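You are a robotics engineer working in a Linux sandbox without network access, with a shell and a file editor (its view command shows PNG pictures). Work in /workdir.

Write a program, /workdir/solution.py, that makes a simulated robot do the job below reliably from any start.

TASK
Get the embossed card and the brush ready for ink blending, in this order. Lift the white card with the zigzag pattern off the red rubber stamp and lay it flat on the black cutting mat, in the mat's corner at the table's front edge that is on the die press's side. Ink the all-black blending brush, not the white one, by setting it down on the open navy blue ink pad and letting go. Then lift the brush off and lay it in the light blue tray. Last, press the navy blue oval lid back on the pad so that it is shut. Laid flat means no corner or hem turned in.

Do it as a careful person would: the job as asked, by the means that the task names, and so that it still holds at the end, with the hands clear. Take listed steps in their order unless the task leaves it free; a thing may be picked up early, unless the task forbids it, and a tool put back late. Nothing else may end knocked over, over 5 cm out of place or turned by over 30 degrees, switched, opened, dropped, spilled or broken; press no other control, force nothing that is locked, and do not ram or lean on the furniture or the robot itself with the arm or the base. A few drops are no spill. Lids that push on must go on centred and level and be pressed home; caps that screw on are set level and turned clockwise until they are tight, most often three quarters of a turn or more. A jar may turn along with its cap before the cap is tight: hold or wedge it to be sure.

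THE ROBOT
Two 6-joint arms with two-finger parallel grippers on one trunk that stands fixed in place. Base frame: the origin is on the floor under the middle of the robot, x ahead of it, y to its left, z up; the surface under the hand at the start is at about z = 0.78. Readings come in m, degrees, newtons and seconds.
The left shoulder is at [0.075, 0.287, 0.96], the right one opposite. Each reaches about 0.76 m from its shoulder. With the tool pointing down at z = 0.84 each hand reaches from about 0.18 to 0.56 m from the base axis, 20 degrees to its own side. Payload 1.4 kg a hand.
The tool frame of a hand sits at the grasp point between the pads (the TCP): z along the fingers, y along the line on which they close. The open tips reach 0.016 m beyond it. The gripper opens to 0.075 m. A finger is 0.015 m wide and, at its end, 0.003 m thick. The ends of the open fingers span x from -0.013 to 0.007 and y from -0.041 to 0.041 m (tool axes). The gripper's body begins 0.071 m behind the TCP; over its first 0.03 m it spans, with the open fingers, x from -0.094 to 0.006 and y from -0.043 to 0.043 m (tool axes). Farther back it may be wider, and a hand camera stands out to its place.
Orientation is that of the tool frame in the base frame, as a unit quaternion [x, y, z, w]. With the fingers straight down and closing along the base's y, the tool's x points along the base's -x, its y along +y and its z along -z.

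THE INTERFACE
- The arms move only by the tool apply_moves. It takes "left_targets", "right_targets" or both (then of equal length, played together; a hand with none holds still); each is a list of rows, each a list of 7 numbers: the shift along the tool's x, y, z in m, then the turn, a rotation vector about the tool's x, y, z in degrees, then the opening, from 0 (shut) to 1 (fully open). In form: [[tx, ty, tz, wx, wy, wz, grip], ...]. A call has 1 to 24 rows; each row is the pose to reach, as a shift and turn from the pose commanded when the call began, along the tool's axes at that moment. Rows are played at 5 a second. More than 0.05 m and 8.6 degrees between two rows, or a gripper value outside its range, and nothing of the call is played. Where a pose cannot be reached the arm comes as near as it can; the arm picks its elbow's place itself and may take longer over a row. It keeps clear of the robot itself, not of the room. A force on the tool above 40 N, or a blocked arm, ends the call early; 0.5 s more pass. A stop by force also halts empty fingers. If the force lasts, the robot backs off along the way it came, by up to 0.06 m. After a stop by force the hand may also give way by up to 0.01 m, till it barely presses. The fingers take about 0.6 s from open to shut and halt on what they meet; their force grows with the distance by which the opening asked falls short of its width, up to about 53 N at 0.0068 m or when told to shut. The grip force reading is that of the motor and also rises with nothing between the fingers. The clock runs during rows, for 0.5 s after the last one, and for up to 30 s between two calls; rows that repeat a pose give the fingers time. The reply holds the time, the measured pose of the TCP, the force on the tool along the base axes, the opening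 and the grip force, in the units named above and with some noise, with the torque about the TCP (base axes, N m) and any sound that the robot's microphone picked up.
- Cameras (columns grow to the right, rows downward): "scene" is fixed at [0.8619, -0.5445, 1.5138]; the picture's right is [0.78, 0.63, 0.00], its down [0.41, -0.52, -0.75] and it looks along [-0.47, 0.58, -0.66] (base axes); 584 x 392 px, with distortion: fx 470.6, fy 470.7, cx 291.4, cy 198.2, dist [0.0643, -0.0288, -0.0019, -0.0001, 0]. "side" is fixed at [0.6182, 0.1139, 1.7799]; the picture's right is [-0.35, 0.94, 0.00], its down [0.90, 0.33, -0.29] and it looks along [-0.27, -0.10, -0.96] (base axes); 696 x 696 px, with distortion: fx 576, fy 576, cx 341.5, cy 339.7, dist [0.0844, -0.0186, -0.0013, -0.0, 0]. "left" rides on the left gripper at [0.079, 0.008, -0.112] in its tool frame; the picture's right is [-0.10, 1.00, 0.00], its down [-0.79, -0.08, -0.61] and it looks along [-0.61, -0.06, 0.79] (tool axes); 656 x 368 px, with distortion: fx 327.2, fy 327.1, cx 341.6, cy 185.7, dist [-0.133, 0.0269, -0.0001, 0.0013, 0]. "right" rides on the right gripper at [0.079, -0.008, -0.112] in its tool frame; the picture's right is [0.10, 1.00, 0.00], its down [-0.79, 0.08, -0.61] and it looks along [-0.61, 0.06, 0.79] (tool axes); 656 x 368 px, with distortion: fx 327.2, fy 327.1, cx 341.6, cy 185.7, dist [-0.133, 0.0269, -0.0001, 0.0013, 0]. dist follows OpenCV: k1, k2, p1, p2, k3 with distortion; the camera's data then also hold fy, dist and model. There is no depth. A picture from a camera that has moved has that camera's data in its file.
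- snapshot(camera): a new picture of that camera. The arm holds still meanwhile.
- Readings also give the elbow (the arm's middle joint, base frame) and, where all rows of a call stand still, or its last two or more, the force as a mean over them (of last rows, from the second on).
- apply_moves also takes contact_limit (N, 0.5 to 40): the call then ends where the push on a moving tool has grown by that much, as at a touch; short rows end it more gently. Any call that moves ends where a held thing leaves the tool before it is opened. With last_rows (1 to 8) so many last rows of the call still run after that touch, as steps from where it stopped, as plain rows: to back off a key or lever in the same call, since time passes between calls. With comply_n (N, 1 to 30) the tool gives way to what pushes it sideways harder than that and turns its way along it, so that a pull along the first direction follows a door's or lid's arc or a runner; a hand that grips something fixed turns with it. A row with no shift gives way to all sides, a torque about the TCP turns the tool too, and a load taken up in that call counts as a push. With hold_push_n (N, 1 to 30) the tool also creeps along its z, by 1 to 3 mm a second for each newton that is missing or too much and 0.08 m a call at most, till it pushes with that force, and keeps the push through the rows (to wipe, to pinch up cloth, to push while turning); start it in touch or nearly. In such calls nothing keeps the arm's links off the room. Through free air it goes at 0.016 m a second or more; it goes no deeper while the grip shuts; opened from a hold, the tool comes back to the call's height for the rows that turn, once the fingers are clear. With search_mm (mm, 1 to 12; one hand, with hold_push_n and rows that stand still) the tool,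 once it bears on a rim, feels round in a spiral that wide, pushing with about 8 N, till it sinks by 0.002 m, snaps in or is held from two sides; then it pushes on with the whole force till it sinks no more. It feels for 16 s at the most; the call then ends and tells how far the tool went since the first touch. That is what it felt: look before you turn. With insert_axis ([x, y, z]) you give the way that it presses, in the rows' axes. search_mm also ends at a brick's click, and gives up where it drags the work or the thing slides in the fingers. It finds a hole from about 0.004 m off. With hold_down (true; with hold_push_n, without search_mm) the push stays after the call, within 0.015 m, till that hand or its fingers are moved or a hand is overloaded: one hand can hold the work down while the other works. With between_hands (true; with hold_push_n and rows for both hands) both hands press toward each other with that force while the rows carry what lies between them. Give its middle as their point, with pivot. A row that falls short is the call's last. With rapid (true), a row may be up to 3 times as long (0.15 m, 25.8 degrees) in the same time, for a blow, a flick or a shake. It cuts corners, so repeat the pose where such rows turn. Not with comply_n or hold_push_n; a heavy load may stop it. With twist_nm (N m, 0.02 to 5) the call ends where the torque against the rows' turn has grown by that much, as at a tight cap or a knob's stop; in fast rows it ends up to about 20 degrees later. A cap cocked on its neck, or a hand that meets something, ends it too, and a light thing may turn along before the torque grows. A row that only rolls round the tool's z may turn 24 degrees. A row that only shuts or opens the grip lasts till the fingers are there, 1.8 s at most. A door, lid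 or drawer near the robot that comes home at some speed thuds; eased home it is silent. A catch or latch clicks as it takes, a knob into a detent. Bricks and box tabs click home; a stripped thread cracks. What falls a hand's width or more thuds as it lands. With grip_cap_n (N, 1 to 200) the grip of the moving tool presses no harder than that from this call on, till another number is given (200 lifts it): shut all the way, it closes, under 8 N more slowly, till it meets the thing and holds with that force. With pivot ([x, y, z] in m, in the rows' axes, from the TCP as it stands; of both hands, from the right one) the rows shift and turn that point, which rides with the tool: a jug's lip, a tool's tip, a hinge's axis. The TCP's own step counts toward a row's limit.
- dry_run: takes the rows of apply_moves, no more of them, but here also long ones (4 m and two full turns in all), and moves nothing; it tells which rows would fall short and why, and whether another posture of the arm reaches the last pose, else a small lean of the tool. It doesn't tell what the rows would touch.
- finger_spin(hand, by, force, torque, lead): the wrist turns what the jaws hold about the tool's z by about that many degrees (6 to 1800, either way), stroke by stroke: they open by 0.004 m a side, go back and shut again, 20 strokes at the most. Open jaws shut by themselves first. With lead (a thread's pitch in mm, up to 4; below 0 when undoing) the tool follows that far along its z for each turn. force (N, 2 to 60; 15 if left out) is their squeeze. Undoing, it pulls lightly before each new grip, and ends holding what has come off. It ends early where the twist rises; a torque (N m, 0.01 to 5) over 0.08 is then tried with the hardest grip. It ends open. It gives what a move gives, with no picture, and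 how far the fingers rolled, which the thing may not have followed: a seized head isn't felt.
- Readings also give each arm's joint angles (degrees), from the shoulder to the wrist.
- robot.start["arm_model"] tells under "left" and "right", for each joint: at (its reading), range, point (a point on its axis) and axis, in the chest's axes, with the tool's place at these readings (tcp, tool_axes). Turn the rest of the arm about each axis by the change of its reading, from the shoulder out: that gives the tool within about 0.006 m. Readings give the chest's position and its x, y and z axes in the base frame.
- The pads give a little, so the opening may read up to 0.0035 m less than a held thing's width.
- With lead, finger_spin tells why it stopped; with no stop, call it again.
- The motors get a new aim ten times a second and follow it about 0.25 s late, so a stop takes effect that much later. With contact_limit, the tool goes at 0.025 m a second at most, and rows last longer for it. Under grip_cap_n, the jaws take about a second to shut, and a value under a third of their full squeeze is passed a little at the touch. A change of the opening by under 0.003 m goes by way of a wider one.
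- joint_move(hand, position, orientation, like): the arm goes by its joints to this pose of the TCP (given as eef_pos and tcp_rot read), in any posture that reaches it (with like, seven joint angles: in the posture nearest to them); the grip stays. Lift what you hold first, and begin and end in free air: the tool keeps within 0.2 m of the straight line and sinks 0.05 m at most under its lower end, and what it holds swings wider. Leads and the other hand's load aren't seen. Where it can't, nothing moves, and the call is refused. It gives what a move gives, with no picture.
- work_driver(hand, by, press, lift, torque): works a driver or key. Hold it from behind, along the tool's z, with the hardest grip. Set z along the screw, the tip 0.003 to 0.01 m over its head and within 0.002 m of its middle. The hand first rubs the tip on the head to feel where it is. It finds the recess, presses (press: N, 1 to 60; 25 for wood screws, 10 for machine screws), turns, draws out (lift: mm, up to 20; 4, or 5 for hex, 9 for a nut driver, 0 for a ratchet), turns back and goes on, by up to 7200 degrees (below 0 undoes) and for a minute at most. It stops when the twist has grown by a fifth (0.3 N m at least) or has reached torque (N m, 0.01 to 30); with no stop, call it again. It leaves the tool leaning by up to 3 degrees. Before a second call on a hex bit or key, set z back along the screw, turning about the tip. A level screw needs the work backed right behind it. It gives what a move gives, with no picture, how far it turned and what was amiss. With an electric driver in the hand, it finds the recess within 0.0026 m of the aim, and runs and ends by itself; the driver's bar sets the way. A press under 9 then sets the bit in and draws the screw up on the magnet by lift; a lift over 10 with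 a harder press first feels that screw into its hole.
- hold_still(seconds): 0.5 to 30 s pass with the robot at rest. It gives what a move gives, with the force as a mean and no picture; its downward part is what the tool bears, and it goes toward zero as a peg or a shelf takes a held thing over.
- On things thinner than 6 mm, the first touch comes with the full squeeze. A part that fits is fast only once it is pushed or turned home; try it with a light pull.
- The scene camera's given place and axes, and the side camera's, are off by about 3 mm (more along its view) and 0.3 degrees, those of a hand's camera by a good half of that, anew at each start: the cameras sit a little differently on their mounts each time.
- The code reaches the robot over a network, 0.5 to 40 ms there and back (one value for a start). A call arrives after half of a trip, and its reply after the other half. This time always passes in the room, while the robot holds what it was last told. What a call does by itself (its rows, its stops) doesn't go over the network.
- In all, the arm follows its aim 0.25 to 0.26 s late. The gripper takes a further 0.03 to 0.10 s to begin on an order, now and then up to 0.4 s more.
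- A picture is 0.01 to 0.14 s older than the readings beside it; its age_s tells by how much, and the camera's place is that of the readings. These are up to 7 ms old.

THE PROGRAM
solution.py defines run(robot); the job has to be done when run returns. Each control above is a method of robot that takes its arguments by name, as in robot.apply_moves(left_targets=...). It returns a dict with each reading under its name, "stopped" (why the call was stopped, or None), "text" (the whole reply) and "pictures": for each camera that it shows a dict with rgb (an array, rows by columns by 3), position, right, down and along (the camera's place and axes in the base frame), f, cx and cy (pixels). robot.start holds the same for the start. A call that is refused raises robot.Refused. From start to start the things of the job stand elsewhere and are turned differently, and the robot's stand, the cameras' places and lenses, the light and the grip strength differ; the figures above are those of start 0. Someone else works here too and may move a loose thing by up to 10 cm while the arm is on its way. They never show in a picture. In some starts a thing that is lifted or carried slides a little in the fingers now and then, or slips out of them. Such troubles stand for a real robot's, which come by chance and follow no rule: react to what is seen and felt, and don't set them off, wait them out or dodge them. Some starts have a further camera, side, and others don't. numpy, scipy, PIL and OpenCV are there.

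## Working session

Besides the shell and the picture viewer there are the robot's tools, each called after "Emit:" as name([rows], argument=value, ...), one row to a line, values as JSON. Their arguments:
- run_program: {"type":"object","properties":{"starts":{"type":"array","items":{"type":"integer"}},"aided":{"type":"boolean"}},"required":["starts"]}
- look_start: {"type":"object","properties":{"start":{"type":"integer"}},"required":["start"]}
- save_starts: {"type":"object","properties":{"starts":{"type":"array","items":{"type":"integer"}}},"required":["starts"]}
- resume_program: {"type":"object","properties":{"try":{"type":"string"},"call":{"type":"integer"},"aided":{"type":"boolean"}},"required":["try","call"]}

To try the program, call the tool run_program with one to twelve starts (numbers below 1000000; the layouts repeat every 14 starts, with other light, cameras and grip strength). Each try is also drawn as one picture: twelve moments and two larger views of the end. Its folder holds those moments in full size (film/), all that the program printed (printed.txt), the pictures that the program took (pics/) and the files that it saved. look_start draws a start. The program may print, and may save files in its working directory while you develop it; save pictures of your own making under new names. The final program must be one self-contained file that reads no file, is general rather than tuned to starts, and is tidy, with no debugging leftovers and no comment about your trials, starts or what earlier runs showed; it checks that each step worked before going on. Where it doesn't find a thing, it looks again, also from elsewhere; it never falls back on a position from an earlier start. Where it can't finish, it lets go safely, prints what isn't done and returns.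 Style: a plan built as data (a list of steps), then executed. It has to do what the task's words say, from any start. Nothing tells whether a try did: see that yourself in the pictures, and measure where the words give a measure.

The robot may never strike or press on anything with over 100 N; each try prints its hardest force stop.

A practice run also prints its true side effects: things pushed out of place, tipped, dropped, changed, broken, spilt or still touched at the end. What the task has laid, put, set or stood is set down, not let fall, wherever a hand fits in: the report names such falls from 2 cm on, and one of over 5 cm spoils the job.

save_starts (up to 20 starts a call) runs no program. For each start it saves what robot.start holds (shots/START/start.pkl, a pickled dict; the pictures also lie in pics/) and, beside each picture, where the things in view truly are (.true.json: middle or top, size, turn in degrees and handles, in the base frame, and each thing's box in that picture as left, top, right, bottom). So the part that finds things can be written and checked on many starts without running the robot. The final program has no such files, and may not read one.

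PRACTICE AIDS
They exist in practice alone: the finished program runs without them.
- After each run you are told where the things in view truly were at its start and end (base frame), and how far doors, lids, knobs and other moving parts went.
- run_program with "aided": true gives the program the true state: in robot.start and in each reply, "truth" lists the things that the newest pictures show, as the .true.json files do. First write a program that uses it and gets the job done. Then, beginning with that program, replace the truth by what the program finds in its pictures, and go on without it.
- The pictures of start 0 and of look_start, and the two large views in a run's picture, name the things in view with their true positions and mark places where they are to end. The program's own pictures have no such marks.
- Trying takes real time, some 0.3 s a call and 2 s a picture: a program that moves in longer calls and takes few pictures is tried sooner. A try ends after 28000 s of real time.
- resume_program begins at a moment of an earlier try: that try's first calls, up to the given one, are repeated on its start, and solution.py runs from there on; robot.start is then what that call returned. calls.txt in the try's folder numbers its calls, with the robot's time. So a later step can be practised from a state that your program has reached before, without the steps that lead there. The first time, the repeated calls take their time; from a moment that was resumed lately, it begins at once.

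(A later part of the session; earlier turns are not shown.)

```bash
cd /workdir; python3 -c "
import json,glob
for s in range(20):
    T={}
    for f in glob.glob(f'shots/{s}/pics/*.true.json'):
        d=json.load(open(f))
        for t in (d if isinstance(d,list) else d.get('things')):
            T[t['name']]=t
    print('---',s)
    for n,t in sorted(T.items()):
        print('  ',{k:v for k,v in t.items() if k not in('box',)})
" 2>&1 | head -150
```

```text
--- 0
   {'name': 'blending brush', 'centre': [0.287, 0.129, 0.792], 'size': [0.153, 0.035, 0.026], 'yaw': 76.0, 'tilt': 0, 'foot_top_z': [0.779, 0.805]}
   {'name': 'clear press plate', 'centre': [0.485, 0.318, 0.781], 'size': [0.15, 0.19, 0.003], 'yaw': -88.0, 'tilt': 0, 'foot_top_z': [0.78, 0.783]}
   {'name': 'heat tool', 'centre': [0.546, -0.122, 0.808], 'size': [0.276, 0.052, 0.046], 'yaw': 62.0, 'tilt': 2, 'foot_top_z': [0.781, 0.836]}
   {'name': 'heat tool stand', 'centre': [0.543, -0.129, 0.793], 'handles': [[0.515, -0.123, 0.789]], 'moves': 'turns', 'axis': [0.88, -0.47, 0.01], 'pivot': [0.557, -0.102, 0.808], 'now': -0.0, 'shut_open': [0.0, 80.0]}
   {'name': 'heat tool switch', 'centre': [0.517, -0.178, 0.838], 'handles': [[0.517, -0.178, 0.839]], 'moves': 'slides', 'axis': [0.47, 0.88, -0.03], 'now': 0.0, 'shut_open': [0.0, 0.01]}
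   {'name': 'ink pad', 'centre': [0.389, -0.036, 0.787], 'size': [0.102, 0.072, 0.014], 'yaw': -116.0, 'tilt': 0, 'foot_top_z': [0.78, 0.794]}
   {'name': 'ink pad lid', 'centre': [0.26, -0.1, 0.786], 'size': [0.098, 0.068, 0.012], 'yaw': -90.0, 'tilt': 0, 'foot_top_z': [0.78, 0.792]}
   {'name': 'near left corner of the cutting mat', 'top': [0.555, 0.105, 0.782], 'size': [0.18, 0.15], 'yaw': -90.0}
   {'name': 'opal powder jar', 'centre': [0.675, -0.218, 0.799], 'size': [0.034, 0.034, 0.032], 'yaw': -152.0, 'tilt': 0, 'foot_top_z': [0.783, 0.815]}
   {'name': 'powder tray', 'centre': [0.257, -0.319, 0.791], 'size': [0.18, 0.135, 0.022], 'yaw': -98.0, 'tilt': 0, 'foot_top_z': [0.78, 0.802]}
   {'name': 'zigzag card', 'centre': [0.742, 0.069, 0.789], 'corners': [[0.831, 0.07, 0.789], [0.764, 0.155, 0.789], [0.654, 0.069, 0.789], [0.72, -0.016, 0.788]], 'top_z': 0.789, 'own_corners': [[0.654, 0.069, 0.789], [0.72, -0.016, 0.788], [0.831, 0.07, 0.789], [0.764, 0.155, 0.789]], 'lies_open': 1.0}
--- 1
   {'name': 'blending brush', 'centre': [0.245, 0.132, 0.792], 'size': [0.153, 0.035, 0.026], 'yaw': -43.0, 'tilt': 0, 'foot_top_z': [0.779, 0.805]}
   {'name': 'clear press plate', 'centre': [0.485, 0.318, 0.781], 'size': [0.15, 0.19, 0.003], 'yaw': -88.0, 'tilt': 0, 'foot_top_z': [0.78, 0.783]}
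   {'name': 'heat tool', 'centre': [0.546, -0.122, 0.808], 'size': [0.276, 0.052, 0.046], 'yaw': 62.0, 'tilt': 2, 'foot_top_z': [0.781, 0.836]}
   {'name': 'heat tool stand', 'centre': [0.543, -0.129, 0.793], 'handles': [[0.515, -0.123, 0.789]], 'moves': 'turns', 'axis': [0.89, -0.46, 0.01], 'pivot': [0.557, -0.102, 0.808], 'now': -0.0, 'shut_open': [0.0, 80.0]}
   {'name': 'heat tool switch', 'centre': [0.517, -0.178, 0.838], 'handles': [[0.517, -0.178, 0.839]], 'moves': 'slides', 'axis': [0.46, 0.89, -0.03], 'now': 0.0, 'shut_open': [0.0, 0.01]}
   {'name': 'ink pad', 'centre': [0.401, -0.035, 0.787], 'size': [0.102, 0.072, 0.014], 'yaw': 96.0, 'tilt': 0, 'foot_top_z': [0.78, 0.794]}
   {'name': 'ink pad lid', 'centre': [0.26, -0.1, 0.786], 'size': [0.098, 0.068, 0.012], 'yaw': -90.0, 'tilt': 0, 'foot_top_z': [0.78, 0.792]}
   {'name': 'near left corner of the cutting mat', 'top': [0.555, 0.105, 0.782], 'size': [0.18, 0.15], 'yaw': -90.0}
   {'name': 'opal powder jar', 'centre': [0.675, -0.218, 0.799], 'size': [0.034, 0.034, 0.032], 'yaw': -152.0, 'tilt': 0, 'foot_top_z': [0.783, 0.815]}
   {'name': 'powder tray', 'centre': [0.332, -0.323, 0.791], 'size': [0.18, 0.135, 0.022], 'yaw': -167.0, 'tilt': 0, 'foot_top_z': [0.78, 0.802]}
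   {'name': 'zigzag card', 'centre': [0.742, 0.069, 0.789], 'corners': [[0.831, 0.07, 0.789], [0.764, 0.155, 0.789], [0.654, 0.069, 0.789], [0.72, -0.016, 0.788]], 'top_z': 0.789, 'own_corners': [[0.654, 0.069, 0.789], [0.72, -0.016, 0.788], [0.831, 0.07, 0.789], [0.764, 0.155, 0.789]], 'lies_open': 1.0}
--- 2
   {'name': 'blending brush', 'centre': [0.294, 0.164, 0.792], 'size': [0.153, 0.035, 0.026], 'yaw': -35.0, 'tilt': 0, 'foot_top_z': [0.779, 0.805]}
   {'name': 'clear press plate', 'centre': [0.485, 0.418, 0.781], 'size': [0.15, 0.19, 0.003], 'yaw': -88.0, 'tilt': 0, 'foot_top_z': [0.78, 0.783]}
   {'name': 'heat tool', 'centre': [0.546, -0.022, 0.808], 'size': [0.276, 0.052, 0.046], 'yaw': 62.0, 'tilt': 2, 'foot_top_z': [0.781, 0.836]}
   {'name': 'heat tool stand', 'centre': [0.543, -0.029, 0.793], 'handles': [[0.515, -0.023, 0.789]], 'moves': 'turns', 'axis': [0.88, -0.47, 0.01], 'pivot': [0.557, -0.002, 0.808], 'now': -0.0, 'shut_open': [0.0, 80.0]}
   {'name': 'heat tool switch', 'centre': [0.517, -0.078, 0.838], 'handles': [[0.517, -0.078, 0.839]], 'moves': 'slides', 'axis': [0.47, 0.88, -0.03], 'now': 0.0, 'shut_open': [0.0, 0.01]}
   {'name': 'ink pad', 'centre': [0.386, 0.015, 0.787], 'size': [0.102, 0.072, 0.014], 'yaw': -161.0, 'tilt': 0, 'foot_top_z': [0.78, 0.794]}
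   {'name': 'ink pad lid', 'centre': [0.26, 0.0, 0.786], 'size': [0.098, 0.068, 0.012], 'yaw': -90.0, 'tilt': 0, 'foot_top_z': [0.78, 0.792]}
   {'name': 'near left corner of the cutting mat', 'top': [0.555, 0.205, 0.782], 'size': [0.18, 0.15], 'yaw': -90.0}
   {'name': 'powder tray', 'centre': [0.272, -0.265, 0.791], 'size': [0.18, 0.135, 0.022], 'yaw': -99.0, 'tilt': 0, 'foot_top_z': [0.78, 0.802]}
   {'name': 'zigzag card', 'centre': [0.742, 0.169, 0.789], 'corners': [[0.831, 0.17, 0.789], [0.764, 0.255, 0.789], [0.654, 0.169, 0.789], [0.72, 0.084, 0.788]], 'top_z': 0.789, 'own_corners': [[0.654, 0.169, 0.789], [0.72, 0.084, 0.788], [0.831, 0.17, 0.789], [0.764, 0.255, 0.789]], 'lies_open': 1.0}
--- 3
   {'name': 'blending brush', 'centre': [0.289, 0.082, 0.792], 'size': [0.153, 0.035, 0.026], 'yaw': 49.0, 'tilt': 0, 'foot_top_z': [0.779, 0.805]}
   {'name': 'clear press plate', 'centre': [0.485, 0.318, 0.781], 'size': [0.15, 0.19, 0.003], 'yaw': -88.0, 'tilt': 0, 'foot_top_z': [0.78, 0.783]}
   {'name': 'heat tool', 'centre': [0.546, -0.122, 0.808], 'size': [0.276, 0.052, 0.046], 'yaw': 62.0, 'tilt': 2, 'foot_top_z': [0.781, 0.836]}
   {'name': 'heat tool stand', 'centre': [0.543, -0.129, 0.793], 'handles': [[0.515, -0.123, 0.789]], 'moves': 'turns', 'axis': [0.88, -0.47, 0.01], 'pivot': [0.557, -0.102, 0.808], 'now': -0.0, 'shut_open': [0.0, 80.0]}
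   {'name': 'heat tool switch', 'centre': [0.517, -0.178, 0.838], 'handles': [[0.517, -0.178, 0.839]], 'moves': 'slides', 'axis': [0.47, 0.88, -0.03], 'now': 0.0, 'shut_open': [0.0, 0.01]}
   {'name': 'heatproof tile', 'centre': [0.508, -0.505, 0.783], 'size': [0.152, 0.152, 0.007], 'yaw': -90.0, 'tilt': 0, 'foot_top_z': [0.78, 0.787]}
   {'name': 'ink pad', 'centre': [0.385, -0.067, 0.787], 'size': [0.102, 0.072, 0.014], 'yaw': -98.0, 'tilt': 0, 'foot_top_z': [0.78, 0.794]}
   {'name': 'ink pad lid', 'centre': [0.26, -0.1, 0.786], 'size': [0.098, 0.068, 0.012], 'yaw': -90.0, 'tilt': 0, 'foot_top_z': [0.78, 0.792]}
   {'name': 'near left corner of the cutting mat', 'top': [0.555, 0.105, 0.782], 'size': [0.18, 0.15], 'yaw': -90.0}
   {'name': 'opal powder jar', 'centre': [0.675, -0.218, 0.799], 'size': [0.034, 0.034, 0.032], 'yaw': -152.0, 'tilt': 0, 'foot_top_z': [0.783, 0.815]}
   {'name': 'powder tray', 'centre': [0.29, -0.309, 0.791], 'size': [0.18, 0.135, 0.022], 'yaw': 79.0, 'tilt': 0, 'foot_top_z': [0.78, 0.802]}
   {'name': 'zigzag card', 'centre': [0.742, 0.069, 0.789], 'corners': [[0.831, 0.07, 0.789], [0.764, 0.155, 0.789], [0.654, 0.069, 0.789], [0.72, -0.016, 0.788]], 'top_z': 0.789, 'own_corners': [[0.654, 0.069, 0.789], [0.72, -0.016, 0.788], [0.831, 0.07, 0.789], [0.764, 0.155, 0.789]], 'lies_open': 1.0}
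--- 4
   {'name': 'blending brush', 'centre': [0.377, 0.118, 0.792], 'size': [0.153, 0.035, 0.026], 'yaw': -15.0, 'tilt': 0, 'foot_top_z': [0.779, 0.805]}
   {'name': 'clear press plate', 'centre': [0.485, 0.318, 0.781], 'size': [0.15, 0.19, 0.003], 'yaw': -88.0, 'tilt': 0, 'foot_top_z': [0.78, 0.783]}
   {'name': 'heat tool', 'centre': [0.546, -0.122, 0.808], 'size': [0.276, 0.052, 0.046], 'yaw': 62.0, 'tilt': 2, 'foot_top_z': [0.781, 0.836]}
   {'name': 'heat tool stand', 'centre': [0.543, -0.129, 0.793], 'handles': [[0.515, -0.123, 0.789]], 'moves': 'turns', 'axis': [0.88, -0.47, 0.01], 'pivot': [0.557, -0.102, 0.808], 'now': -0.0, 'shut_open': [0.0, 80.0]}
   {'name': 'heat tool switch', 'centre': [0.517, -0.178, 0.838], 'handles': [[0.517, -0.178, 0.839]], 'moves': 'slides', 'axis': [0.47, 0.88, -0.03], 'now': 0.0, 'shut_open': [0.0, 0.01]}
   {'name': 'heatproof tile', 'centre': [0.508, -0.505, 0.783], 'size': [0.152, 0.152, 0.007], 'yaw': -90.0, 'tilt': 0, 'foot_top_z': [0.78, 0.787]}
   {'name': 'ink pad', 'centre': [0.379, -0.069, 0.787], 'size': [0.102, 0.072, 0.014], 'yaw': -16.0, 'tilt': 0, 'foot_top_z': [0.78, 0.794]}
   {'name': 'ink pad lid', 'centre': [0.26, -0.1, 0.786], 'size': [0.098, 0.068, 0.012], 'yaw': -90.0, 'tilt': 0, 'foot_top_z': [0.78, 0.792]}
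   {'name': 'near left corner of the cutting mat', 'top': [0.555, 0.105, 0.782], 'size': [0.18, 0.15], 'yaw': -90.0}
   {'name': 'opal powder jar', 'centre': [0.675, -0.218, 0.799], 'size': [0.034, 0.034, 0.032], 'yaw': -152.0, 'tilt': 0, 'foot_top_z': [0.783, 0.815]}
   {'name': 'powder tray', 'centre': [0.302, -0.375, 0.791], 'size': [0.18, 0.135, 0.022], 'yaw': 159.0, 'tilt': 0, 'foot_top_z': [0.78, 0.802]}
   {'name': 'zigzag card', 'centre': [0.742, 0.069, 0.789], 'corners': [[0.831, 0.07, 0.789], [0.764, 0.155, 0.789], [0.654, 0.069, 0.789], [0.72, -0.016, 0.788]], 'top_z': 0.789, 'own_corners': [[0.654, 0.069, 0.789], [0.72, -0.016, 0.788], [0.831, 0.07, 0.789], [0.764, 0.155, 0.789]], 'lies_open': 1.0}
--- 5
   {'name': 'blending brush', 'centre': [0.317, 0.049, 0.792], 'size': [0.153, 0.035, 0.026], 'yaw': -33.0, 'tilt': 0, 'foot_top_z': [0.779, 0.805]}
   {'name': 'card offcut', 'centre': [0.54, 0.448, 0.78], 'corners': [[0.589, 0.448, 0.78], [0.583, 0.471, 0.78], [0.491, 0.448, 0.78], [0.497, 0.425, 0.78]], 'top_z': 0.78, 'own_corners': [[0.491, 0.448, 0.78], [0.497, 0.425, 0.78], [0.589, 0.448, 0.78], [0.583, 0.471, 0.78]], 'lies_open': 1.0}
   {'name': 'clear press plate', 'centre': [0.485, 0.318, 0.781], 'size': [0.15, 0.19, 0.003], 'yaw': -88.0, 'tilt': 0, 'foot_top_z': [0.78, 0.783]}
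   {'name': 'heat tool', 'centre': [0.546, -0.122, 0.808], 'size': [0.276, 0.052, 0.046], 'yaw': 62.0, 'tilt': 2, 'foot_top_z': [0.781, 0.836]}
   {'name': 'heat tool stand', 'centre': [0.543, -0.129, 0.793], 'handles': [[0.515, -0.123, 0.789]], 'moves': 'turns', 'axis': [0.88, -0.47, 0.01], 'pivot': [0.557, -0.102, 0.808], 'now': -0.0, 'shut_open': [0.0, 80.0]}
   {'name': 'heat tool switch', 'centre': [0.517, -0.178, 0.838], 'handles': [[0.517, -0.178, 0.839]], 'moves': 'slides', 'axis': [0.47, 0.88, -0.03], 'now': 0.0, 'shut_open': [0.0, 0.01]}
   {'name': 'ink pad', 'centre': [0.384, -0.169, 0.787], 'size': [0.102, 0.072, 0.014], 'yaw': -117.0, 'tilt': 0, 'foot_top_z': [0.78, 0.794]}
   {'name': 'ink pad lid', 'centre': [0.26, -0.1, 0.786], 'size': [0.098, 0.068, 0.012], 'yaw': -90.0, 'tilt': 0, 'foot_top_z': [0.78, 0.792]}
   {'name': 'near left corner of the cutting mat', 'top': [0.555, 0.105, 0.782], 'size': [0.18, 0.15], 'yaw': -90.0}
   {'name': 'powder tray', 'centre': [0.294, -0.399, 0.791], 'size': [0.18, 0.135, 0.022], 'yaw': -52.0, 'tilt': 0, 'foot_top_z': [0.78, 0.802]}
   {'name': 'zigzag card', 'centre': [0.742, 0.069, 0.789], 'corners': [[0.831, 0.07, 0.789], [0.764, 0.155, 0.789], [0.654, 0.069, 0.789], [0.72, -0.016, 0.788]], 'top_z': 0.789, 'own_corners': [[0.654, 0.069, 0.789], [0.72, -0.016, 0.788], [0.831, 0.07, 0.789], [0.764, 0.155, 0.789]], 'lies_open': 1.0}
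--- 6
   {'name': 'blending brush', 'centre': [0.256, 0.149, 0.792], 'size': [0.153, 0.035, 0.026], 'yaw': 39.0, 'tilt': 0, 'foot_top_z': [0.779, 0.805]}
   {'name': 'card offcut', 'centre': [0.54, 0.448, 0.78], 'corners': [[0.589, 0.448, 0.78], [0.583, 0.471, 0.78], [0.491, 0.448, 0.78], [0.497, 0.425, 0.78]], 'top_z': 0.78, 'own_corners': [[0.491, 0.448, 0.78], [0.497, 0.425, 0.78], [0.589, 0.448, 0.78], [0.583, 0.471, 0.78]], 'lies_open': 1.0}
   {'name': 'clear press plate', 'centre': [0.485, 0.318, 0.781], 'size': [0.15, 0.19, 0.003], 'yaw': -88.0, 'tilt': 0, 'foot_top_z': [0.78, 0.783]}
   {'name': 'heat tool', 'centre': [0.546, -0.122, 0.808], 'size': [0.276, 0.052, 0.046], 'yaw': 62.0, 'tilt': 2, 'foot_top_z': [0.781, 0.836]}
   {'name': 'heat tool stand', 'centre': [0.543, -0.129, 0.793], 'handles': [[0.515, -0.123, 0.789]], 'moves': 'turns', 'axis': [0.88, -0.47, 0.01], 'pivot': [0.557, -0.102, 0.808], 'now': -0.0, 'shut_open': [0.0, 80.0]}
   {'name': 'heat tool switch', 'centre': [0.517, -0.178, 0.838], 'handles': [[0.517, -0.178, 0.839]], 'moves': 'slides', 'axis': [0.47, 0.88, -0.03], 'now': 0.0, 'shut_open': [0.0, 0.01]}
   {'name': 'ink pad', 'centre': [0.37, -0.126, 0.787], 'size': [0.102, 0.072, 0.014], 'yaw': -96.0, 'tilt': 0, 'foot_top_z': [0.78, 0.794]}
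   {'name': 'ink pad lid', 'centre': [0.26, -0.1, 0.786], 'size': [0.098, 0.068, 0.012], 'yaw': -90.0, 'tilt': 0, 'foot_top_z': [0.78, 0.792]}
   {'name': 'near left corner of the cutting mat', 'top': [0.555, 0.105, 0.782], 'size': [0.18, 0.15], 'yaw': -90.0}
   {'name': 'powder tray', 'centre': [0.298, -0.382, 0.791], 'size': [0.18, 0.135, 0.022], 'yaw': 11.0, 'tilt': 0, 'foot_top_z': [0.78, 0.802]}
   {'name': 'zigzag card', 'centre': [0.742, 0.069, 0.789], 'corners': [[0.831, 0.07, 0.789], [0.764, 0.155, 0.789], [0.654, 0.069, 0.789], [0.72, -0.016, 0.788]], 'top_z': 0.789, 'own_corners': [[0.654, 0.069, 0.789], [0.72, -0.016, 0.788], [0.831, 0.07, 0.789], [0.764, 0.155, 0.789]], 'lies_open': 1.0}
--- 7
   {'name': 'blending brush', 'centre': [0.337, 0.12, 0.792], 'size': [0.153, 0.035, 0.026], 'yaw': 169.0, 'tilt': 0, 'foot_top_z': [0.779, 0.805]}
   {'name': 'clear press plate', 'centre': [0.485, 0.318, 0.781], 'size': [0.15, 0.19, 0.003], 'yaw': -88.0, 'tilt': 0, 'foot_top_z': [0.78, 0.783]}
   {'name': 'cutting mat', 'centre': [0.706, -0.102, 0.781], 'size': [0.622, 0.47, 0.002], 'yaw': -90.0, 'tilt': 0, 'foot_top_z': [0.78, 0.782]}
   {'name': 'graph paper', 'centre': [0.702, -0.128, 0.783], 'corners': [[0.83, -0.019, 0.783], [0.63, 0.024, 0.783], [0.574, -0.237, 0.783], [0.774, -0.28, 0.783]], 'top_z': 0.783, 'own_corners': [[0.63, 0.024, 0.783], [0.574, -0.237, 0.783], [0.774, -0.28, 0.783], [0.83, -0.019, 0.783]], 'lies_open': 1.0}
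   {'name': 'heat tool', 'centre': [0.546, -0.122, 0.808], 'size': [0.276, 0.052, 0.046], 'yaw': 62.0, 'tilt': 2, 'foot_top_z': [0.781, 0.836]}
   {'name': 'heat tool stand', 'centre': [0.543, -0.129, 0.793], 'handles': [[0.515, -0.123, 0.789]], 'moves': 'turns', 'axis': [0.88, -0.47, 0.01], 'pivot': [0.557, -0.102, 0.808], 'now': -0.0, 'shut_open': [0.0, 80.0]}
   {'name': 'heat tool switch', 'centre': [0.517, -0.178, 0.838], 'handles': [[0.517, -0.178, 0.839]], 'moves': 'slides', 'axis': [0.47, 0.88, -0.03], 'now': 0.0, 'shut_open': [0.0, 0.01]}
   {'name': 'ink pad', 'centre': [0.381, -0.006, 0.787], 'size': [0.102, 0.072, 0.014], 'yaw': -3.0, 'tilt': 0, 'foot_top_z': [0.78, 0.794]}
   {'name': 'ink pad lid', 'centre': [0.26, -0.1, 0.786], 'size': [0.098, 0.068, 0.012], 'yaw': -90.0, 'tilt': 0, 'foot_top_z': [0.78, 0.792]}
   {'name': 'near left corner of the cutting mat', 'top': [0.555, 0.105, 0.782], 'size': [0.18, 0.15], 'yaw': -90.0}
   {'name': 'opal powder jar', 'centre': [0.675, -0.218, 0.799], 'size': [0.034, 0.034, 0.032], 'yaw': -152.0, 'tilt': 0, 'foot_top_z': [0.783, 0.815]}
   {'name': 'powder tray', 'centre': [0.301, -0.413, 0.791], 'size': [0.18, 0.135, 0.022], 'yaw': -23.0, 'tilt': 0, 'foot_top_z': [0.78, 0.802]}
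   {'name': 'zigzag card', 'centre': [0.742, 0.069, 0.789], 'corners': [[0.831, 0.07, 0.789], [0.764, 0.155, 0.789], [0.654, 0.069, 0.789], [0.72, -0.016, 0.788]], 'top_z': 0.789, 'own_corners': [[0.654, 0.069, 0.789], [0.72, -0.016, 0.788], [0.831, 0.07, 0.789], [0.764, 0.155, 0.789]], 'lies_open': 1.0}
--- 8
   {'name': 'blending brush', 'centre': [0.679, -0.298, 0.792], 'size': [0.153, 0.035, 0.026], 'yaw': -94.0, 'tilt': 0, 'foot_top_z': [0.779, 0.805]}
   {'name': 'card offcut', 'centre': [0.725, -0.45, 0.78], 'corners': [[0.773, -0.458, 0.78], [0.686, -0.42, 0.78], [0.677, -0.442, 0.78], [0.764, -0.48, 0.78]], 'top_z': 0.78, 'own_corners': [[0.686, -0.42, 0.78], [0.677, -0.442, 0.78], [0.764, -0.48, 0.78], [0.773, -0.458, 0.78]], 'lies_open': 1.0}
   {'name': 'clear press plate', 'centre': [0.535, 0.568, 0.781], 'size': [0.15, 0.19, 0.003], 'yaw': -88.0, 'tilt': 0, 'foot_top_z': [0.78, 0.783]}
   {'name': 'heat tool', 'centre': [0.596, 0.128, 0.808], 'size': [0.276, 0.052, 0.046], 'yaw': 62.0, 'tilt': 2, 'foot_top_z': [0.781, 0.836]}
   {'name': 'heat tool cord', 'centre': [0.546, -0.441, 0.785], 'corners': [[0.819, -0.55, 0.807], [0.532, 0.006, 0.812], [0.512, -0.033, 0.798], [0.517, -0.703, 0.783]], 'top_z': 0.813}
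   {'name': 'heat tool stand', 'centre': [0.593, 0.121, 0.793], 'handles': [[0.565, 0.127, 0.789]], 'moves': 'turns', 'axis': [0.89, -0.47, 0.01], 'pivot': [0.607, 0.148, 0.808], 'now': -0.0, 'shut_open': [0.0, 80.0]}
   {'name': 'heat tool switch', 'centre': [0.567, 0.072, 0.838], 'handles': [[0.567, 0.072, 0.839]], 'moves': 'slides', 'axis': [0.47, 0.88, -0.03], 'now': 0.0, 'shut_open': [0.0, 0.01]}
   {'name': 'heatproof tile', 'centre': [0.558, -0.255, 0.783], 'size': [0.152, 0.152, 0.007], 'yaw': -90.0, 'tilt': 0, 'foot_top_z': [0.78, 0.787]}
   {'name': 'ink pad', 'centre': [0.457, 0.223, 0.787], 'size': [0.102, 0.072, 0.014], 'yaw': -87.0, 'tilt': 0, 'foot_top_z': [0.78, 0.794]}
   {'name': 'ink pad lid', 'centre': [0.31, 0.15, 0.786], 'size': [0.098, 0.068, 0.012], 'yaw': -90.0, 'tilt': 0, 'foot_top_z': [0.78, 0.792]}
   {'name': 'near left corner of the cutting mat', 'top': [0.605, 0.355, 0.782], 'size': [0.18, 0.15], 'yaw': -90.0}
   {'name': 'powder tray', 'centre': [0.348, -0.106, 0.791], 'size': [0.18, 0.135, 0.022], 'yaw': 60.0, 'tilt': 0, 'foot_top_z': [0.78, 0.802]}
   {'name': 'zigzag card', 'centre': [0.792, 0.319, 0.789], 'corners': [[0.881, 0.32, 0.789], [0.814, 0.405, 0.789], [0.704, 0.319, 0.789], [0.77, 0.234, 0.788]], 'top_z': 0.789, 'own_corners': [[0.704, 0.319, 0.789], [0.77, 0.234, 0.788], [0.881, 0.32, 0.789], [0.814, 0.405, 0.789]], 'lies_open': 1.0}
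--- 9
   {'name': 'blending brush', 'centre': [0.388, 0.194, 0.792], 'size': [0.153, 0.035, 0.026], 'yaw': -177.0, 'tilt': 0, 'foot_top_z': [0.779, 0.805]}
   {'name': 'card offcut', 'centre': [0.54, 0.448, 0.78], 'corners': [[0.589, 0.448, 0.78], [0.583, 0.471, 0.78], [0.491, 0.448, 0.78], [0.497, 0.425, 0.78]], 'top_z': 0.78, 'own_corners': [[0.491, 0.448, 0.78], [0.497, 0.425, 0.78], [0.589, 0.448, 0.78], [0.583, 0.471, 0.78]], 'lies_open': 1.0}
   {'name': 'clear press plate', 'centre': [0.485, 0.318, 0.781], 'size': [0.15, 0.19, 0.003], 'yaw': -88.0, 'tilt': 0, 'foot_top_z': [0.78, 0.783]}
   {'name': 'heat tool', 'centre': [0.546, -0.122, 0.808], 'size': [0.276, 0.052, 0.046], 'yaw': 62.0, 'tilt': 2, 'foot_top_z': [0.781, 0.836]}
   {'name': 'heat tool stand', 'centre': [0.543, -0.129, 0.793], 'handles': [[0.515, -0.123, 0.789]], 'moves': 'turns', 'axis': [0.88, -0.47, 0.01], 'pivot': [0.557, -0.102, 0.808], 'now': -0.0, 'shut_open': [0.0, 80.0]}
   {'name': 'heat tool switch', 'centre': [0.517, -0.178, 0.838], 'handles': [[0.517, -0.178, 0.839]], 'moves': 'slides', 'axis': [0.47, 0.88, -0.03], 'now': 0.0, 'shut_open': [0.0, 0.01]}
   {'name': 'ink pad', 'centre': [0.368, -0.088, 0.787], 'size': [0.102, 0.072, 0.014], 'yaw': -162.0, 'tilt': 0, 'foot_top_z': [0.78, 0.794]}
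   {'name': 'ink pad lid', 'centre': [0.26, -0.1, 0.786], 'size': [0.098, 0.068, 0.012], 'yaw': -90.0, 'tilt': 0, 'foot_top_z': [0.78, 0.792]}
   {'name': 'near left corner of the cutting mat', 'top': [0.555, 0.105, 0.782], 'size': [0.18, 0.15], 'yaw': -90.0}
   {'name': 'opal powder jar', 'centre': [0.675, -0.218, 0.799], 'size': [0.034, 0.034, 0.032], 'yaw': -152.0, 'tilt': 0, 'foot_top_z': [0.783, 0.815]}
   {'name': 'powder tray', 'centre': [0.314, -0.334, 0.791], 'size': [0.18, 0.135, 0.022], 'yaw': 59.0, 'tilt': 0, 'foot_top_z': [0.78, 0.802]}
   {'name': 'zigzag card', 'centre': [0.742, 0.069, 0.789], 'corners': [[0.831, 0.07, 0.789], [0.764, 0.155, 0.789], [0.654, 0.069, 0.789], [0.72, -0.016, 0.788]], 'top_z': 0.789, 'own_corners': [[0.654, 0.069, 0.789], [0.72, -0.016, 0.788], [0.831, 0.07, 0.789], [0.764, 0.155, 0.789]], 'lies_open': 1.0}
--- 10
   {'name': 'blending brush', 'centre': [0.279, 0.375, 0.792], 'size': [0.153, 0.035, 0.026], 'yaw': -63.0, 'tilt': 0, 'foot_top_z': [0.779, 0.805]}
   {'name': 'card offcut', 'centre': [0.136, 0.699, 0.78], 'corners': [[0.171, 0.733, 0.78], [0.15, 0.746, 0.78], [0.101, 0.664, 0.78], [0.122, 0.652, 0.78]], 'top_z': 0.78, 'own_corners': [[0.101, 0.664, 0.78], [0.122, 0.652, 0.78], [0.171, 0.733, 0.78], [0.15, 0.746, 0.78]], 'lies_open': 1.0}
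   {'name': 'clear press plate', 'centre': [0.189, 0.568, 0.781], 'size': [0.15, 0.19, 0.003], 'yaw': -43.0, 'tilt': 0, 'foot_top_z': [0.78, 0.783]}
   {'name': 'cutting mat', 'centre': [0.642, 0.427, 0.781], 'size': [0.622, 0.47, 0.002], 'yaw': -45.0, 'tilt': 0, 'foot_top_z': [0.78, 0.782]}
   {'name': 'die storage board', 'centre': [0.325, 0.696, 0.781], 'size': [0.128, 0.162, 0.002], 'yaw': -47.0, 'tilt': 0, 'foot_top_z': [0.78, 0.781]}
   {'name': 'heat tool', 'centre': [0.543, 0.3, 0.808], 'size': [0.276, 0.052, 0.046], 'yaw': 107.0, 'tilt': 2, 'foot_top_z': [0.781, 0.836]}
   {'name': 'heat tool stand', 'centre': [0.546, 0.293, 0.793], 'handles': [[0.522, 0.277, 0.789]], 'moves': 'turns', 'axis': [0.95, 0.3, 0.01], 'pivot': [0.536, 0.322, 0.808], 'now': -0.0, 'shut_open': [0.0, 80.0]}
   {'name': 'heat tool switch', 'centre': [0.562, 0.24, 0.838], 'handles': [[0.562, 0.24, 0.839]], 'moves': 'slides', 'axis': [-0.3, 0.95, -0.03], 'now': 0.0, 'shut_open': [0.0, 0.01]}
   {'name': 'ink pad', 'centre': [0.382, 0.252, 0.787], 'size': [0.102, 0.072, 0.014], 'yaw': -50.0, 'tilt': 0, 'foot_top_z': [0.78, 0.794]}
   {'name': 'ink pad lid', 'centre': [0.325, 0.113, 0.786], 'size': [0.098, 0.068, 0.012], 'yaw': -45.0, 'tilt': 0, 'foot_top_z': [0.78, 0.792]}
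   {'name': 'lattice cover die', 'centre': [0.327, 0.697, 0.782], 'size': [0.108, 0.14, 0.001], 'yaw': -49.0, 'tilt': 0, 'foot_top_z': [0.781, 0.782]}
   {'name': 'near left corner of the cutting mat', 'top': [0.389, 0.467, 0.782], 'size': [0.18, 0.15], 'yaw': -45.0}
   {'name': 'powder tray', 'centre': [0.507, -0.076, 0.791], 'size': [0.18, 0.135, 0.022], 'yaw': 71.0, 'tilt': 0, 'foot_top_z': [0.78, 0.802]}
   {'name': 'rubber background stamp', 'centre': [0.499, 0.6, 0.785], 'size': [0.153, 0.151, 0.006], 'yaw': -38.0, 'tilt': 0, 'foot_top_z': [0.782, 0.788]}
   {'name': 'zigzag card', 'centre': [0.547, 0.574, 0.789], 'corners': [[0.609, 0.637, 0.789], [0.501, 0.65, 0.789], [0.484, 0.511, 0.789], [0.592, 0.498, 0.788]], 'top_z': 0.789, 'own_corners': [[0.484, 0.511, 0.789], [0.592, 0.498, 0.788], [0.609, 0.637, 0.789], [0.501, 0.65, 0.789]], 'lies_open': 1.0}
--- 11
   {'name': 'blending brush', 'centre': [0.343, 0.177, 0.792], 'size': [0.153, 0.035, 0.026], 'yaw': -162.0, 'tilt': 0, 'foot_top_z': [0.779, 0.805]}
   {'name': 'card offcut', 'centre': [0.54, 0.448, 0.78], 'corners': [[0.589, 0.448, 0.78], [0.583, 0.471, 0.78], [0.491, 0.448, 0.78], [0.497, 0.425, 0.78]], 'top_z': 0.78, 'own_corners': [[0.491, 0.448, 0.78], [0.497, 0.425, 0.78], [0.589, 0.448, 0.78], [0.583, 0.471, 0.78]], 'lies_open': 1.0}
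   {'name': 'clear press plate', 'centre': [0.485, 0.318, 0.781], 'size': [0.15, 0.19, 0.003], 'yaw': -88.0, 'tilt': 0, 'foot_top_z': [0.78, 0.783]}
   {'name': 'heat tool', 'centre': [0.546, -0.122, 0.808], 'size': [0.276, 0.052, 0.046], 'yaw': 62.0, 'tilt': 2, 'foot_top_z': [0.781, 0.836]}
   {'name': 'heat tool stand', 'centre': [0.543, -0.129, 0.793], 'handles': [[0.515, -0.123, 0.789]], 'moves': 'turns', 'axis': [0.88, -0.47, 0.01], 'pivot': [0.557, -0.102, 0.808], 'now': -0.0, 'shut_open': [0.0, 80.0]}
   {'name': 'heat tool switch', 'centre': [0.517, -0.178, 0.838], 'handles': [[0.517, -0.178, 0.839]], 'moves': 'slides', 'axis': [0.47, 0.88, -0.03], 'now': 0.0, 'shut_open': [0.0, 0.01]}
   {'name': 'ink pad', 'centre': [0.377, -0.055, 0.787], 'size': [0.102, 0.072, 0.014], 'yaw': 120.0, 'tilt': 0, 'foot_top_z': [0.78, 0.794]}
```

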